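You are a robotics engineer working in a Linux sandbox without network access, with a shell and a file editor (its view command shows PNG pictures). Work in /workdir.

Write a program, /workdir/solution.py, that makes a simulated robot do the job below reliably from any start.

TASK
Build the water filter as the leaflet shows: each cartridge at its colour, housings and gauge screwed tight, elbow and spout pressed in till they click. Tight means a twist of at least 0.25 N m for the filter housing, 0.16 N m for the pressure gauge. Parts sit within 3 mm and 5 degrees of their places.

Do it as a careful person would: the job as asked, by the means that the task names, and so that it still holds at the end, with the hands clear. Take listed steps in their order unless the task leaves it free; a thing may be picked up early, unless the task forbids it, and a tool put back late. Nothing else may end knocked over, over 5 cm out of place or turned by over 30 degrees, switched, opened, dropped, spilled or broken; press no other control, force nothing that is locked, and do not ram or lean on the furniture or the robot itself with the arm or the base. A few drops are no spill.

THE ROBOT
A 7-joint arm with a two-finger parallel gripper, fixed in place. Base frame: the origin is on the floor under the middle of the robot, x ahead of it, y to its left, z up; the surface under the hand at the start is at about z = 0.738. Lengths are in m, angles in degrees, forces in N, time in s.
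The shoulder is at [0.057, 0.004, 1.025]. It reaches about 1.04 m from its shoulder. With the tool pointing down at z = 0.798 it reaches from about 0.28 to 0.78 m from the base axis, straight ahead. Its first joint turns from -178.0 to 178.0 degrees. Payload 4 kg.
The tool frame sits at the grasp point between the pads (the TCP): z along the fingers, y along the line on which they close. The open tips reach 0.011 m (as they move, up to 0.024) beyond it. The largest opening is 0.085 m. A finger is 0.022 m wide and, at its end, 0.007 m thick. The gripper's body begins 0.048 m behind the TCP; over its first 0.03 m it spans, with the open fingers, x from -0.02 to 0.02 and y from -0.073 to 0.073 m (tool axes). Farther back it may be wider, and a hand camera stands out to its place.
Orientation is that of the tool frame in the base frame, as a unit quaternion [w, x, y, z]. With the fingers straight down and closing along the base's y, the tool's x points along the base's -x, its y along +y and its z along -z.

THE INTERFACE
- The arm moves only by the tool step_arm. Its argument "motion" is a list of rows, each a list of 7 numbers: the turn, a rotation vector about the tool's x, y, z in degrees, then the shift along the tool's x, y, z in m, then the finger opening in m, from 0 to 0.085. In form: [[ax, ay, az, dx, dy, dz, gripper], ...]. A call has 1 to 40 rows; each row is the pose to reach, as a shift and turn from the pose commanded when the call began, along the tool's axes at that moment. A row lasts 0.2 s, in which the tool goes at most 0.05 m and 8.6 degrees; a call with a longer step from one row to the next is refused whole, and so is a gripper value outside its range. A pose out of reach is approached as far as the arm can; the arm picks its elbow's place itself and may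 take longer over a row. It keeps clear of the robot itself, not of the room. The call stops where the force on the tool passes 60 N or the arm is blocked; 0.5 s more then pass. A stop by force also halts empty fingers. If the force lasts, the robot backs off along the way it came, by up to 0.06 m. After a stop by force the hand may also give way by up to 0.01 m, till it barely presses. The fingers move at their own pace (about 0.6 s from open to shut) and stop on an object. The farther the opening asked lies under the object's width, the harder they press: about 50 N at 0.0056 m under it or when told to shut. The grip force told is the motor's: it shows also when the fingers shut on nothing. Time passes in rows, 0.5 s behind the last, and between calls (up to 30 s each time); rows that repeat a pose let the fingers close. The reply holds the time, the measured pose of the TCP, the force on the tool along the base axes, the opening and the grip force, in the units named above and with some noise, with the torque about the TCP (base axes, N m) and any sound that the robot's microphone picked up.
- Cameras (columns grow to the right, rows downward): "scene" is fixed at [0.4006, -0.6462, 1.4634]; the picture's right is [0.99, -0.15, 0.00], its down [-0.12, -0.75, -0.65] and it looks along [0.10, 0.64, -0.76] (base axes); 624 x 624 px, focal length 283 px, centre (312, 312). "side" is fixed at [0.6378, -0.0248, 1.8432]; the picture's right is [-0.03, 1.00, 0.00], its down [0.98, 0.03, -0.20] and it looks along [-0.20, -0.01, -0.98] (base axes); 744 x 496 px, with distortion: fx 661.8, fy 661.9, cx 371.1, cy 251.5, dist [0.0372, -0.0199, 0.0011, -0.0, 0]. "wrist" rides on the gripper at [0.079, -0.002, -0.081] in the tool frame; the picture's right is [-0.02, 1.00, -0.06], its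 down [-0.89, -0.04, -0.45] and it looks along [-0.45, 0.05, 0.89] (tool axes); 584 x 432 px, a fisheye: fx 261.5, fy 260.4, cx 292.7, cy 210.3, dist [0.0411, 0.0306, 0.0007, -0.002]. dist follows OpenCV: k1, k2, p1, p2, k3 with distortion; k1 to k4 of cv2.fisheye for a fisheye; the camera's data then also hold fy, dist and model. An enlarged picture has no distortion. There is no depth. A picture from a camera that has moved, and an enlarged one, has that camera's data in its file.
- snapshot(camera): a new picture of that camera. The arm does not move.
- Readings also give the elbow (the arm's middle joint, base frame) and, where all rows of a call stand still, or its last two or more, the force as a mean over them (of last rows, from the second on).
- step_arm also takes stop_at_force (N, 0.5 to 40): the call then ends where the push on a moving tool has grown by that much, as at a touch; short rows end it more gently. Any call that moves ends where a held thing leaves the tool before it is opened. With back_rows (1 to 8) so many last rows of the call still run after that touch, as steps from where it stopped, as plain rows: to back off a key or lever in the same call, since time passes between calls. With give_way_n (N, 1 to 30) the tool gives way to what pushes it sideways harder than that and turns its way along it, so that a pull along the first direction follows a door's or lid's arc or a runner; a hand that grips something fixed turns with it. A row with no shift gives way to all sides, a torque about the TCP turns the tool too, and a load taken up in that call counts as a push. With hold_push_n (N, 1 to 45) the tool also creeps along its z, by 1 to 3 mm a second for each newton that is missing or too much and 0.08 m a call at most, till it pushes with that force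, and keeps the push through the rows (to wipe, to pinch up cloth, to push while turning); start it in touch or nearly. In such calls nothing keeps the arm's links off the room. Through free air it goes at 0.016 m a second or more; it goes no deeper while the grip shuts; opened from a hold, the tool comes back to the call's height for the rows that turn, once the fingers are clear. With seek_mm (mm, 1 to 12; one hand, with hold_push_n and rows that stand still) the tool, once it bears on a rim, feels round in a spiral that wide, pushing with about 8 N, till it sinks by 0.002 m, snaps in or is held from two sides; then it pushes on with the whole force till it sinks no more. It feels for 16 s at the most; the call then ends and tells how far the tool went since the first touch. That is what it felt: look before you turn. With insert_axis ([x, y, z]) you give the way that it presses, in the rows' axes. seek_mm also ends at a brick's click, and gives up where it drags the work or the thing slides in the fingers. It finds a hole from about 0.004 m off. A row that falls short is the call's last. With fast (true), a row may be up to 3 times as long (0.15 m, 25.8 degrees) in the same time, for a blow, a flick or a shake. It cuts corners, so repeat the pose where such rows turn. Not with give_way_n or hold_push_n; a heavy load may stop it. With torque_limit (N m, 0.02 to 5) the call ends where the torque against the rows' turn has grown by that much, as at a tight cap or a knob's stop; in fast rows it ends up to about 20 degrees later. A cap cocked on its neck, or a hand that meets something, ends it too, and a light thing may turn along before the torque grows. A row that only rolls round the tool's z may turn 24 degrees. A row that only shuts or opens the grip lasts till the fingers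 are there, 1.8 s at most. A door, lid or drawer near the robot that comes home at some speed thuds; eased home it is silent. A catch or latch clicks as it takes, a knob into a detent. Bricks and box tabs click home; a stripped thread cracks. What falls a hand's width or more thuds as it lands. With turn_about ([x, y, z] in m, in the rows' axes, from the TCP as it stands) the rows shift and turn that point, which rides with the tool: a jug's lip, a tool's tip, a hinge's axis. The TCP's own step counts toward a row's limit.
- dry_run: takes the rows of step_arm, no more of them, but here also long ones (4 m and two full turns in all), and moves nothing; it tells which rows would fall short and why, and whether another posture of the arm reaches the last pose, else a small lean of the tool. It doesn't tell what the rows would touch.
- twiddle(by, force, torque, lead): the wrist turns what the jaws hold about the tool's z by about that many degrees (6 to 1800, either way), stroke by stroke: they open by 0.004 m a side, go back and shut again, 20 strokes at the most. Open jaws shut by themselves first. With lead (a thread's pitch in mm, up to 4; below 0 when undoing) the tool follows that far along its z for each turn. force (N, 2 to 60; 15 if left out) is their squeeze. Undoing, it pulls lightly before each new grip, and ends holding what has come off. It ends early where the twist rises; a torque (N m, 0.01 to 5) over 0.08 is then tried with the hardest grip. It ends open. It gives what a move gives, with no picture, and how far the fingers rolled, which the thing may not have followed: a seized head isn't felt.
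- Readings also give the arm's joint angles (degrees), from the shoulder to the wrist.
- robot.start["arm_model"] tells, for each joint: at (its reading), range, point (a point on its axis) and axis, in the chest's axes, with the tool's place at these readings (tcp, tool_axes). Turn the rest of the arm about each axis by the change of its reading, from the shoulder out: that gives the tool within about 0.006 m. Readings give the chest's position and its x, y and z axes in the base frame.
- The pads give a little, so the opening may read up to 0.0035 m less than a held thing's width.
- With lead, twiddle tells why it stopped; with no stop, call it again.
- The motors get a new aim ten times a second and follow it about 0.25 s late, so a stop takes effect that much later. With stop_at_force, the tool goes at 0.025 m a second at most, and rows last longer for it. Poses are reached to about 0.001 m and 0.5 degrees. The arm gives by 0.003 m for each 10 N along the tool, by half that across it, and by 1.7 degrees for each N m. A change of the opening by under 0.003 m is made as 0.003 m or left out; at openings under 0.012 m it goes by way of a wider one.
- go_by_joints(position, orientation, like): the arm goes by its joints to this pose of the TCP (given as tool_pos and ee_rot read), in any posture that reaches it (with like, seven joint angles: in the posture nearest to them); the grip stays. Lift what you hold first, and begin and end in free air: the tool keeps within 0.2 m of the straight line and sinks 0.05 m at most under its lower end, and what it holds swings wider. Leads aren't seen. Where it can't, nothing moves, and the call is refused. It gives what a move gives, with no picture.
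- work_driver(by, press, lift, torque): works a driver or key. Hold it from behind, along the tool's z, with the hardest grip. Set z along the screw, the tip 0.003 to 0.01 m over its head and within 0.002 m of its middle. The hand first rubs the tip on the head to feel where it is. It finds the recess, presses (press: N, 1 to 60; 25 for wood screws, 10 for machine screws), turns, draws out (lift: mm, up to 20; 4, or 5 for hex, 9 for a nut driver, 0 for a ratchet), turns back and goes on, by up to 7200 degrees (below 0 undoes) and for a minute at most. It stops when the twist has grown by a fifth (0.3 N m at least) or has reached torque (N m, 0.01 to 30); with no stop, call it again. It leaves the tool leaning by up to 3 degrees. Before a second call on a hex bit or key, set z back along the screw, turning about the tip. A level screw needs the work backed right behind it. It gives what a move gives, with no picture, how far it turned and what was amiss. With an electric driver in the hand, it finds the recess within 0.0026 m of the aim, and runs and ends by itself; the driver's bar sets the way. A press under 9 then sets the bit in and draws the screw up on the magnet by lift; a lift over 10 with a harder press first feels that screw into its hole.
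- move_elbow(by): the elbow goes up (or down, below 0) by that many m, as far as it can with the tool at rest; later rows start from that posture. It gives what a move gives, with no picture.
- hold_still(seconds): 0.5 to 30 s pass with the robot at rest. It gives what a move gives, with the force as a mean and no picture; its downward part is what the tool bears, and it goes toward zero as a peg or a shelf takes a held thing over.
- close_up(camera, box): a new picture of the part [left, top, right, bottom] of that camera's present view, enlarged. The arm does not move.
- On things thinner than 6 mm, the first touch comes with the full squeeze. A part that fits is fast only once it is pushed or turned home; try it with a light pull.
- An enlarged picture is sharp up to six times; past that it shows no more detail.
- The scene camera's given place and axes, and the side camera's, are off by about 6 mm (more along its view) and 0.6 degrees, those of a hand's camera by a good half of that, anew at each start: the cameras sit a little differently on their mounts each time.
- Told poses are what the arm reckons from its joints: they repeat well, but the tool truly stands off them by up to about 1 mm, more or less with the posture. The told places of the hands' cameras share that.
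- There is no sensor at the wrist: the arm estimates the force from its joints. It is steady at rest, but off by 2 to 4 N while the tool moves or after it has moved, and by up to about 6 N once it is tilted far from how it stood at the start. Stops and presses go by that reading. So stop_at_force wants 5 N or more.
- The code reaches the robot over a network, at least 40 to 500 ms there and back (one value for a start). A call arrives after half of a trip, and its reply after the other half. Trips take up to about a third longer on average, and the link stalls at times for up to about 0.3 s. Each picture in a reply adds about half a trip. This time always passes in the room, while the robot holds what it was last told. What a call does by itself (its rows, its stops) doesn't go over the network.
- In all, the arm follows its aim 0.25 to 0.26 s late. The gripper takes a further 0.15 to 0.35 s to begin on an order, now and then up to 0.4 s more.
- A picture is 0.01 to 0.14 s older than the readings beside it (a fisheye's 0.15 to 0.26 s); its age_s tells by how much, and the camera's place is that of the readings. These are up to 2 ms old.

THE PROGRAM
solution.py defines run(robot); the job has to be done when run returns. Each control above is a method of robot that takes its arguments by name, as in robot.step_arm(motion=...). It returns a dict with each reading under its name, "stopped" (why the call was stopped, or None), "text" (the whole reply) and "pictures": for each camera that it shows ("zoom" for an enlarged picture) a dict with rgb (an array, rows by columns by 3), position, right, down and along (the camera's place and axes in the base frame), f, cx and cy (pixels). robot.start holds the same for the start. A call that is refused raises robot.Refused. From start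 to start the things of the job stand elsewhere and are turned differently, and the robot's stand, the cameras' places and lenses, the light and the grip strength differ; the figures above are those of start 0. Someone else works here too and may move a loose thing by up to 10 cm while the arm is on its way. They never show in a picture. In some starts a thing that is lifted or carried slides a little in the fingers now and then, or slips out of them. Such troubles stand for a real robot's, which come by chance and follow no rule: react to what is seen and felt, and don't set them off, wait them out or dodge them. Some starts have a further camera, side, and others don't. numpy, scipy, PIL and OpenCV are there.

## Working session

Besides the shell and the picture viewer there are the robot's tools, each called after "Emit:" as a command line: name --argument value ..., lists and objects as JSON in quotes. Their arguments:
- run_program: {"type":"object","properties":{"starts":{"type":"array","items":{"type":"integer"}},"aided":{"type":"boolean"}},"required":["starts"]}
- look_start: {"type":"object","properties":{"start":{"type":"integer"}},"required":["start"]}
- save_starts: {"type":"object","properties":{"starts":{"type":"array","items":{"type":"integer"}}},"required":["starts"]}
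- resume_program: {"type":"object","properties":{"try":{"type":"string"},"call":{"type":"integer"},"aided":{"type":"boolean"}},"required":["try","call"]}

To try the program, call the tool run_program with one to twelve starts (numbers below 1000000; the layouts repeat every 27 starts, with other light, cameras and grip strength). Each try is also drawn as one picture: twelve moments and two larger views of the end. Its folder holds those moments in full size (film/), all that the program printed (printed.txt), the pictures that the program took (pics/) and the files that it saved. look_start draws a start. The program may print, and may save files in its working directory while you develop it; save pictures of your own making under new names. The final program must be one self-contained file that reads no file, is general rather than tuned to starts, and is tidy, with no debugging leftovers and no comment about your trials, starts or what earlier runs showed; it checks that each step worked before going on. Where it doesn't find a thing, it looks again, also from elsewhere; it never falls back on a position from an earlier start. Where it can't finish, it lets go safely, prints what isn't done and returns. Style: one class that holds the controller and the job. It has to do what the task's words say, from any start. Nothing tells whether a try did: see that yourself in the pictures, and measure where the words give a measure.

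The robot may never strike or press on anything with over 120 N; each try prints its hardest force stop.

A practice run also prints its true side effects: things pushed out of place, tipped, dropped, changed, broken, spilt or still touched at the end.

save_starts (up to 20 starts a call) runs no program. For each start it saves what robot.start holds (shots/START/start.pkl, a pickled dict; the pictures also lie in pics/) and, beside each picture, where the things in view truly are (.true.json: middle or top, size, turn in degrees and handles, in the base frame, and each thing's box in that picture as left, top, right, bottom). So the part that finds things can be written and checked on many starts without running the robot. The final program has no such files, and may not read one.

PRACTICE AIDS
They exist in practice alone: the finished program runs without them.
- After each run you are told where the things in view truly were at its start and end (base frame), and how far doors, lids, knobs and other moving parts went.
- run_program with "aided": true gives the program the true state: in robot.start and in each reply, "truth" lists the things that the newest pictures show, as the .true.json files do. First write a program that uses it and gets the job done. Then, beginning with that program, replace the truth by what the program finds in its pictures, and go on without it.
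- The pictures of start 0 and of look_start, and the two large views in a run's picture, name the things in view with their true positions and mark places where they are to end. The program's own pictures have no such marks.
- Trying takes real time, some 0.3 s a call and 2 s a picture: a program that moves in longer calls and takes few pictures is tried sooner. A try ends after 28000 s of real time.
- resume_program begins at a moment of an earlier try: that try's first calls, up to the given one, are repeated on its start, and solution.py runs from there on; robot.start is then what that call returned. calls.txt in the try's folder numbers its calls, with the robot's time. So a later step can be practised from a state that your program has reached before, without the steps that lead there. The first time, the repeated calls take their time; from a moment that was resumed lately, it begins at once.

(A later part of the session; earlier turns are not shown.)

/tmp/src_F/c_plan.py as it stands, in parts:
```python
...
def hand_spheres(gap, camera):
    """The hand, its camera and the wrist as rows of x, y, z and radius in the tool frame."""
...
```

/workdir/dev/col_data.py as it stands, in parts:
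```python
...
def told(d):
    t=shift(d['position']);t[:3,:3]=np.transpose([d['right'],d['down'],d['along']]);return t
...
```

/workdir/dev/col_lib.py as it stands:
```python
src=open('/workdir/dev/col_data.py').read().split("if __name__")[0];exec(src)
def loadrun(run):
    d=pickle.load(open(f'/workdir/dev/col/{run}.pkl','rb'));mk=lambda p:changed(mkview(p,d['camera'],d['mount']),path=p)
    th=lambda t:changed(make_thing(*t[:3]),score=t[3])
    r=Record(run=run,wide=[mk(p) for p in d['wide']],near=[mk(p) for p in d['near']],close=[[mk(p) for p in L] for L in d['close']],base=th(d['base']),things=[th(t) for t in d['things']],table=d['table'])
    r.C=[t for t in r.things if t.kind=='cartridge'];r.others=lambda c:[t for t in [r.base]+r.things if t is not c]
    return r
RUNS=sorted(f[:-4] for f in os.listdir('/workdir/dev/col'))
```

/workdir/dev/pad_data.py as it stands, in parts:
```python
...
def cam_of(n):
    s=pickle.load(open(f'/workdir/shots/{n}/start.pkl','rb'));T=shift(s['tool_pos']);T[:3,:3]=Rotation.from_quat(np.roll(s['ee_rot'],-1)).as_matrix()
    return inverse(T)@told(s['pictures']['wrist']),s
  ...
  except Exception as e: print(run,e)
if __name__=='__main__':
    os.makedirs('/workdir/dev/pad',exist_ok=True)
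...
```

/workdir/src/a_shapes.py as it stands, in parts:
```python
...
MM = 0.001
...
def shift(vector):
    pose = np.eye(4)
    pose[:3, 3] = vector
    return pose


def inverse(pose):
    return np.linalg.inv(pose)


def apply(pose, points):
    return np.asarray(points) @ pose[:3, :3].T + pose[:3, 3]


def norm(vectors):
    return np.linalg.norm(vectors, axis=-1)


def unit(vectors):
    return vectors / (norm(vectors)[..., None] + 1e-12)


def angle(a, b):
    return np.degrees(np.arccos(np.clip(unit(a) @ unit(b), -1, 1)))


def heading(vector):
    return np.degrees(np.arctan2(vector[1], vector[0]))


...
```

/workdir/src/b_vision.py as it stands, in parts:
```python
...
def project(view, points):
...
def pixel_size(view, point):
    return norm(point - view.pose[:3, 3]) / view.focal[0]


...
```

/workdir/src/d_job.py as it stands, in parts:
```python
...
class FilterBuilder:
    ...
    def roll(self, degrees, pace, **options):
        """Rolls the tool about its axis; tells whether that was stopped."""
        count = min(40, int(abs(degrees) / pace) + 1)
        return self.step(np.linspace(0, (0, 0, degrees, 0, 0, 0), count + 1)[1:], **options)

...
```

View /workdir/runs/053_start1073/film.png

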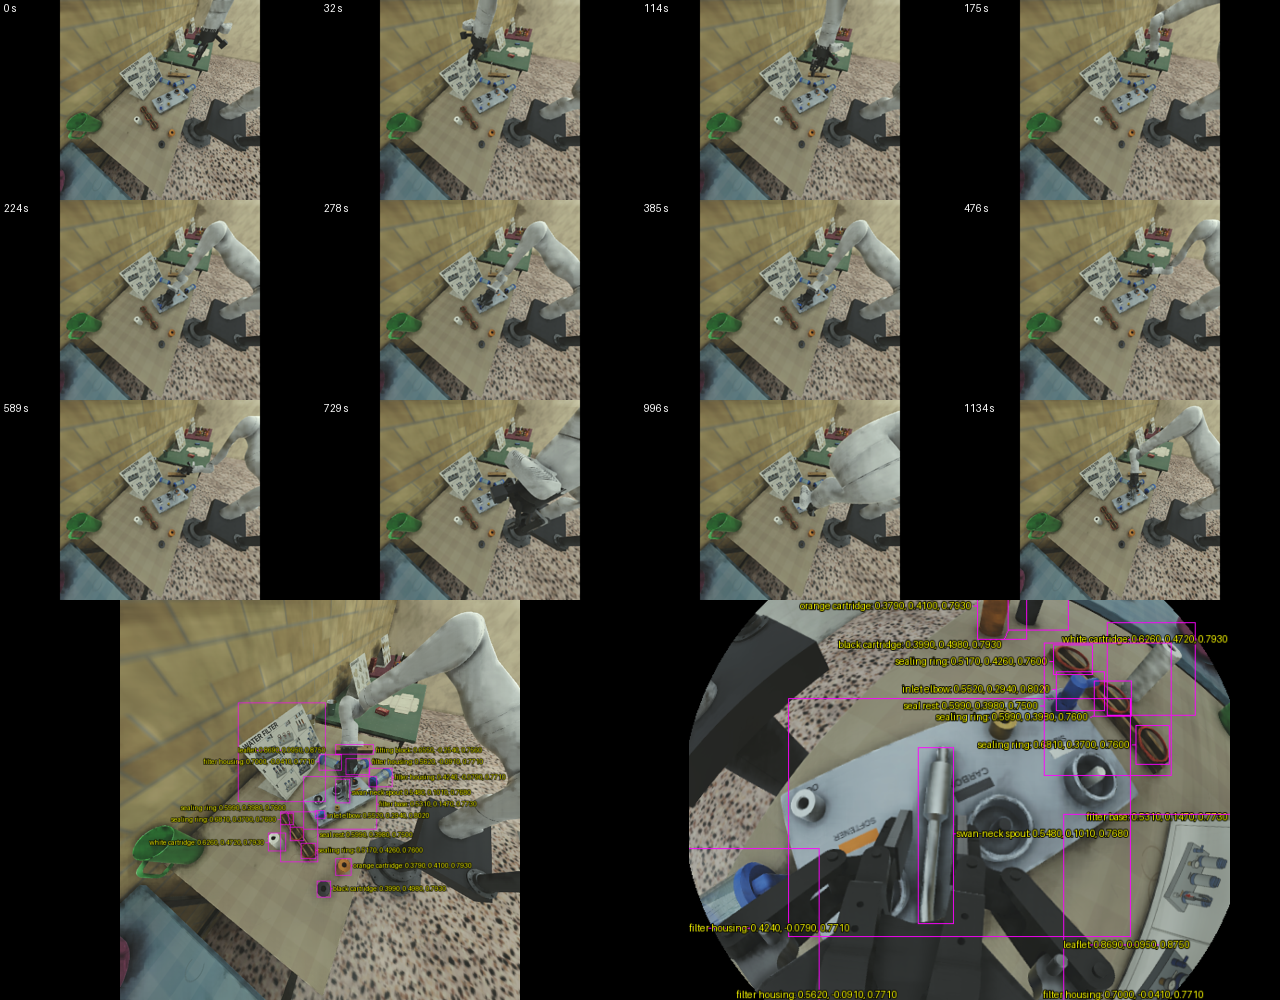

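```bash
cd /workdir; awk '$1>683 && $1<745' runs/053_start1073/log.txt | cut -c1-150; cat > /tmp/t.py <<'EOF'
exec(open('/workdir/dev/pad_data.py').read().split("def one")[0])
I=[]
for f,c in (('09_729s',(430,200)),('04_224s',(335,185)),('07_476s',(385,140))):
    im=cv2.imread(f'/workdir/runs/053_start1073/film/{f}.png');h=110 if f[1]=='9' else 55;I.append(cv2.resize(im[max(0,c[1]-h):c[1]+h,c[0]-h:c[0]+h],(400,400),interpolation=cv2.INTER_CUBIC))
for n in (1073,1076,0):
    cam,s=cam_of(n);p=s['pictures']['scene'];T=shift(s['tool_pos']);T[:3,:3]=Rotation.from_quat(np.roll(s['ee_rot'],-1)).as_matrix()
    v=Record(pose=told(p),fisheye=p['dist'] if p.get('model')=='fisheye' else None,focal=np.array([p['f'],p.get('fy',p['f'])]),centre=np.array([p['cx'],p['cy']]))
    m=apply(T,-.12*Z);c=project(v,m);h=.2/pixel_size(v,m);k=200/h;o=c-h
    im=cv2.warpAffine(p['rgb'][...,::-1],np.array([[k,0,-o[0]*k],[0,k,-o[1]*k]]),(400,400),flags=cv2.INTER_CUBIC)
    for x in hand_spheres(.085,cam[:3,3]):
        if x[3]>.02: q=apply(T,x[:3]);cv2.circle(im,tuple(((project(v,q)-o)*k).astype(int).tolist()),int(x[3]/pixel_size(v,q)*k),(0,255,0),1)
    I.append(im);print(n,cam[:3,3],apply(inverse(T),p['position']))
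cv2.imwrite('/workdir/dev/sheet.png',(255*(np.vstack([np.hstack(I[:3]),np.hstack(I[3:])])/255)**.7).astype(np.uint8))
EOF
./py /tmp/t.py
```

```text
 684.0     .step [  0.0   0.0   0.0 -17.7   0.1   4.8   0.0] {'stop_at_force': 8} p [ 634.1 -253.0  799.0] F [-3.5  0.4  4.2] Tz -0.04 g 18.1  STOP st
 684.7     .step [ 0.6  0.1 -0.0 15.5 -2.4 -7.8  0.0]  p [ 628.6 -251.7  814.9] F [-5.0  0.3 -0.1] Tz -0.15 g 18.1   
 684.7 LOWERED False [-1.5  0.2 29.5]
 687.0     .go_b [-51  44  -1 105  80 -66 -31]  p [ 629.3 -252.9  974.6] F [-4.8  0.1  0.6] Tz -0.18 g 18.1   
 690.2     .go_b [-19  34   0  97  52 -20 -20]  p [ 779.8 -154.8 1019.5] F [-3.3  0.5  1.6] Tz 0.06 g 18.1   
 695.6     .go_b [40 14  0 83  0 67 -1]  p [ 437.1  326.8 1090.1] F [-0.4 -0.5 -0.2] Tz 0.17 g 18.1   
 700.7     .go_b [ 7 14  1 83  0 66  0]  p [ 556.0   51.0 1090.3] F [0.6 0.8 0.7] Tz 0.01 g 18.1   
 705.6     .go_b [-28  14   1  83   0  66   0]  p [ 495.0 -243.2 1090.1] F [-1.0 -1.2  0.7] Tz 0.05 g 18.1   
 707.9 SETBACK RuntimeError: the elbow doesn't go in < f put
 712.3     .go_b [ 7 49  0 54  0 76  0]  p [680.1  80.3 916.2] F [-0.3 -0.9 -1.0] Tz 0.03 g 18.1   
 719.4     .step [  0.0   0.0   0.0   0.0   0.0 165.0   0.0] {'stop_at_force': 8} p [680.3  79.3 768.6] F [-0.2  0.4  1.5] Tz -0.12 g 18.1  STOP stopp
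 720.6     .step [ 0.0  0.0  0.0  0.0  0.0  0.0 28.1]  p [680.2  79.3 768.6] F [0.1 0.4 1.1] Tz -0.12 g 28.4   
 722.9     .step [  0.0   0.0   0.0   0.0  -0.0 -45.0  28.1]  p [680.0  80.7 812.4] F [0.8 1.8 0.0] Tz -0.16 g 28.4   
 724.4     .go_b [ 6 49  0 54  0 76  0]  p [680.5  78.5 912.5] F [-1.1  0.2  1.5] Tz 0.03 g 28.4   
 726.0     .step [ 0.0  0.0  0.0  0.0  0.0  0.0 85.0]  p [680.5  78.2 912.3] F [-1.1  0.2  1.6] Tz 0.04 g 85.3   
 728.8     .go_b [48 14  0 83  0 67 -1]  p [ 387.2  375.3 1090.2] F [-1.0 -0.1  0.5] Tz 0.02 g 85.3   
 732.4     .go_b [14 14  0 83  0 67  0]  p [ 544.3  119.1 1089.6] F [-2.0  0.4  0.9] Tz 0.01 g 85.3   
 737.3     .go_b [-20  14   0  83   0  67   0]  p [ 524.8 -180.3 1089.7] F [-2.2  0.2  0.0] Tz -0.07 g 85.3   
 741.1     .go_b [-18  33   1  57   0  67   0]  p [ 684.5 -217.6 1084.3] F [-1.7  0.0  1.4] Tz 0.07 g 85.3   
 744.1     .go_b [ 0 33  0 57  0 66  0]  p [ 721.2    9.1 1084.0] F [-1.3  0.2  0.3] Tz -0.12 g 85.3   
1073 [ 0.076   0.0073 -0.0841] [ 0.059   0.4937 -0.2218]
1076 [ 0.0754  0.0077 -0.0831] [ 0.0583  0.685  -0.3873]
0 [ 0.0785 -0.0005 -0.0823] [ 0.0782 -0.5945 -0.4276]
```

View /workdir/dev/sheet.png

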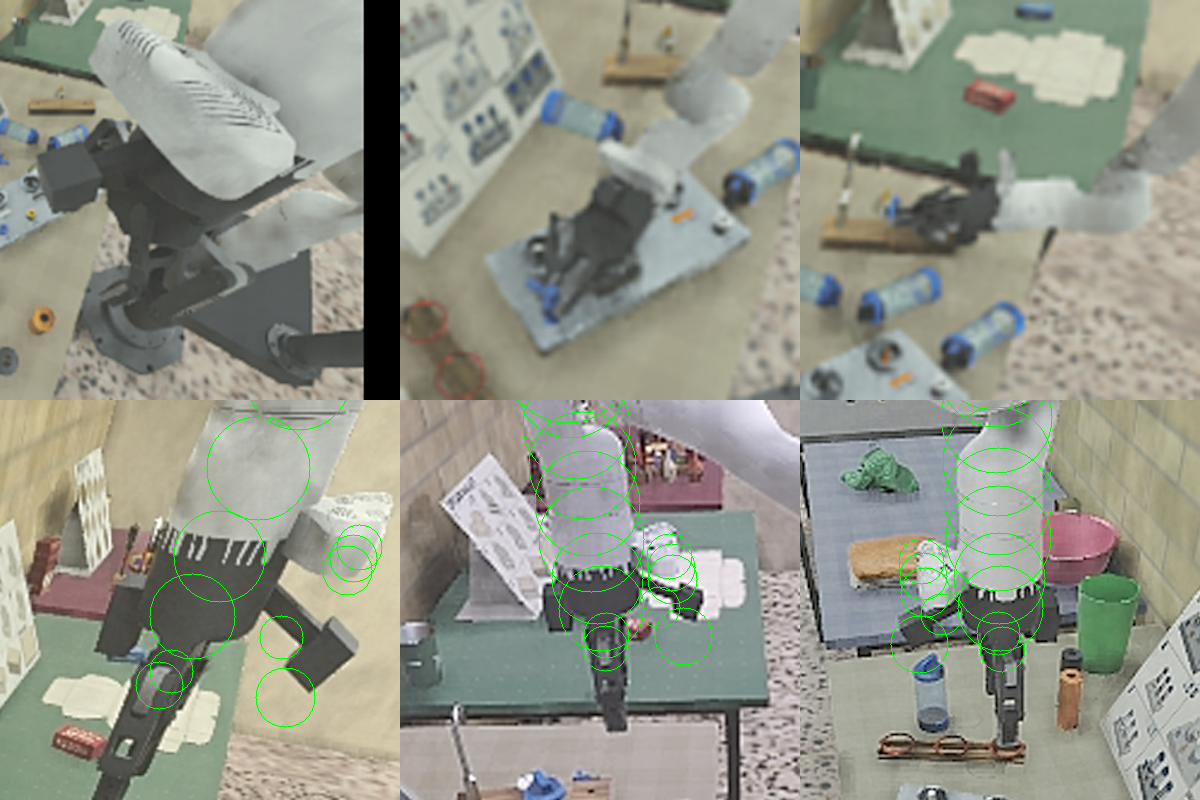

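```bash
cd /workdir; cat > dev/hand_box.py <<'EOF'
exec(open('/workdir/dev/pad_data.py').read().split("def one")[0])
np.set_printoptions(precision=1,suppress=True,linewidth=200)
def proj(p,W):
    L=apply(inverse(told(p)),W.reshape(-1,3));K=np.array([[p['f'],0,p['cx']-.5],[0,p.get('fy',p['f']),p['cy']-.5],[0,0,1.]])
    if p.get('model')=='fisheye': q=cv2.fisheye.projectPoints(L[None],np.zeros(3),np.zeros(3),K,np.array(p['dist'],float))[0]
    else: q=cv2.projectPoints(L,np.zeros(3),np.zeros(3),K,np.array(p.get('dist',[0]*5),float))[0]
    return q.reshape(*W.shape[:-1],2).astype(np.float32)
A=[]
for n in sorted(map(int,os.listdir('/workdir/shots'))):
    cam,s=cam_of(n);T=shift(s['tool_pos']);T[:3,:3]=Rotation.from_quat(np.roll(s['ee_rot'],-1)).as_matrix()
    for name in ('scene','side'):
        if name in s['pictures']:
            p=s['pictures'][name];e=apply(inverse(T),p['position'])+.105*Z;q=proj(p,apply(T,np.array([-.1*Z])))[0]
            if 20<q[0]<p['rgb'].shape[1]-20 and 20<q[1]<p['rgb'].shape[0]-20: A.append(Record(n=n,name=name,p=p,T=T,cam=cam,az=heading(e),el=90-angle(e,-Z),mm=norm(e)/p['f']*1e3,e=e))
def tile(a,k=1.4,h=140,S=None):
    r=unit(np.cross(Z,a.e));u=np.cross(unit(a.e),r);g=(np.arange(int(2*h*k))/k-h)*MM;W=g[None,:,None]*r+g[:,None,None]*u-.105*Z
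    im=cv2.remap(a.p['rgb'][...,::-1].copy(),proj(a.p,apply(a.T,W)),None,cv2.INTER_CUBIC);im=(255*(im/255)**.6).astype(np.uint8)
    cv2.putText(im,f'{a.n} az{a.az:.0f} el{a.el:.0f} {a.mm:.1f}',(3,14),0,.5,(0,255,255),1);a.r,a.u=r,u;return im
if __name__=='__main__':
    print(len(A),sorted((round(a.az),round(a.el)) for a in A)[::4])
    side=sorted([a for a in A if abs(abs(a.az)-90)<10],key=lambda a:a.mm*(20+abs(a.el)))[:3]
    back=sorted([a for a in A if abs(a.az)>125],key=lambda a:a.mm*(40+abs(a.el)))[:2]
    front=sorted([a for a in A if abs(a.az)<55],key=lambda a:a.mm*(40+abs(a.el)))[:3-len(back)]
    I=[tile(a) for a in side+back+front]
    for im in I:
        for t in range(0,392,28): cv2.line(im,(t,380),(t,391),(0,0,255));cv2.line(im,(0,t),(10,t),(0,0,255))
    cv2.imwrite('/workdir/dev/sheet.png',np.vstack([np.hstack(I[:3]),np.hstack(I[3:])]))
EOF
./py dev/hand_box.py
```

```text
190 [(-176, 69), (-143, 63), (-126, 78), (-112, 64), (-105, 65), (-101, 68), (-97, 74), (-96, 21), (-94, 22), (-93, 19), (-92, 73), (-89, 10), (-89, 61), (-85, 12), (-85, 60), (-82, 27), (-76, 21), (-73, 8), (-71, 19), (-70, 15), (-68, 61), (-63, 60), (-60, 18), (-58, 68), (-46, 71), (-40, 31), (-37, 83), (-32, 84), (-15, 79), (12, 84), (22, 71), (33, 67), (43, 64), (52, 82), (57, 22), (61, 53), (64, 57), (65, 55), (68, 50), (73, 52), (78, 81), (82, 25), (83, 16), (85, 25), (95, 62), (127, 34), (162, 76), (178, 83)]
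```

View /workdir/dev/sheet.png

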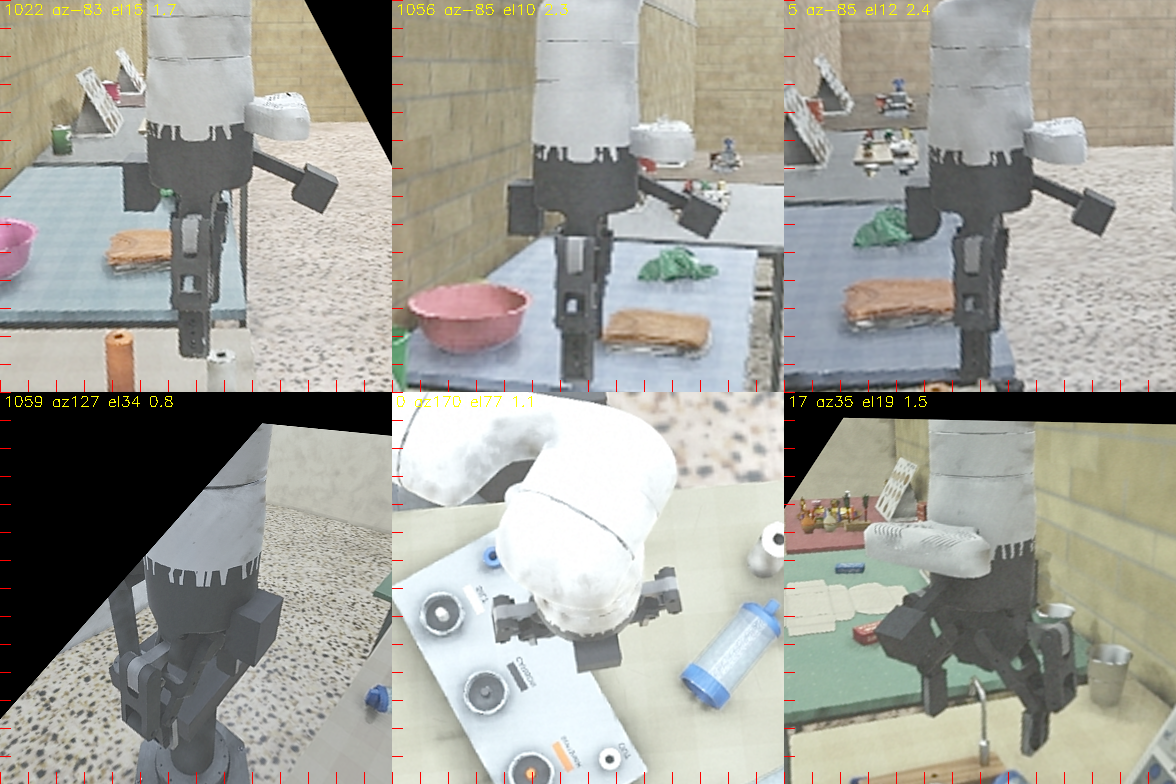

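```bash
cd /workdir && grep -n "def hand_spheres" -A45 src/c_plan.py && wc -l src/*.py
```

```text
162:def hand_spheres(gap, camera):
163-    """The hand, its camera and the wrist as rows of x, y, z and radius in the tool frame."""
164-    half, tip = gap / 2 / MM, tip_reach(gap) / MM
165-    joint = (half + 26, tip - 50)
166-    links = [(8, np.linspace((half + 6, tip - 34), joint, 3)), (8, np.linspace(joint, (61, -75), 5)),
167-             (8, np.linspace((62, -85), (35, -90), 3)), (14, np.linspace((half + 8, tip - 46), (13, -80), 4))]
168-    fingers = [(front * x, side * y, z, 8) for x, line in links for y, z in line
169-               for front in (1, -1) for side in (1, -1)]
170-    body = [(0, 15, -78, 24), (0, -15, -78, 24), (0, 0, -112, 44), (0, 0, -140, 46), (0, 0, -310, 60),
171-            *[(0, 0, z, 52) for z in range(-175, -300, -30)], *[(68, y, -147, 24) for y in (-30, 0, 30)],
172-            (55, 0, -110, 22), (*camera / MM, 30)]
173-    backs = [(*point, 0) for point in box((-7, 0, 7), (-half - 12.5, half + 12.5), tip - np.arange(9, 30, 6))]
174-    return np.vstack([np.pad(pad_points(gap), ((0, 0), (0, 1))), np.array(backs + fingers + body) * MM])
175-
176-
177-def clearances(spheres, poses, obstacles, table):
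178-    """The least distance of the spheres, at each pose (columns), from the table and each obstacle (rows)."""
179-    points = np.array([apply(pose, spheres[:, :3]) for pose in poses])
180-    radii = np.broadcast_to(spheres[:, 3], points.shape[:2])
181-    rows = [(points[..., 2] - radii - table).min(1)]
182-    for thing in obstacles:
183-        room = (abs(apply(inverse(thing.pose), points) - thing.shape.middle) - thing.shape.half).max(-1) - radii
184-        near = room < ROOMY
185-        if near.any():
186-            room[near] = distance_to(thing, points[near]) - radii[near]
187-        rows.append(room.min(1))
188-    return np.minimum(rows, ROOMY)
189-
190-
191-def crowding(spheres, poses, obstacles, table):
192-    """A cost that grows as the spheres come near things and is infinite where they touch."""
193-    room = clearances(spheres, poses, obstacles, table).min(1)
194-    return np.inf if room.min() < 0.3 * MM else 2 * np.exp(-room[1:] / 0.005).sum()
195-
196-
197-def grips_on(part, table):
198-    """All ways to take the part, each with the tool's pose in the part's frame."""
199-    upward = heading(part.pose[2, :3])
200-    for (index, style), roll in product(enumerate(GRIPS[part.kind]), (0, 180)):
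201-        width = style.width * MM * part.scale
202-        for bearing in style.bearings or upward + np.arange(0, 360, 15):
203-            local = (turn(Z, bearing) @ shift(style.contact * MM * part.scale) @ style.frame @ HAND_DOWN @ turn(Z, roll)
204-                     @ shift((style.past * MM - tip_reach(width)) * Z))
205-            tool = part.pose @ local
206-            askew = abs(tool[2, 1]) - 0.4 * (part.kind == "ring")
207-            if tool[2, 2] < -0.2 and askew < 0.3:
   202 src/a_shapes.py
   349 src/b_vision.py
   229 src/c_plan.py
  1095 src/d_job.py
  1875 total
```

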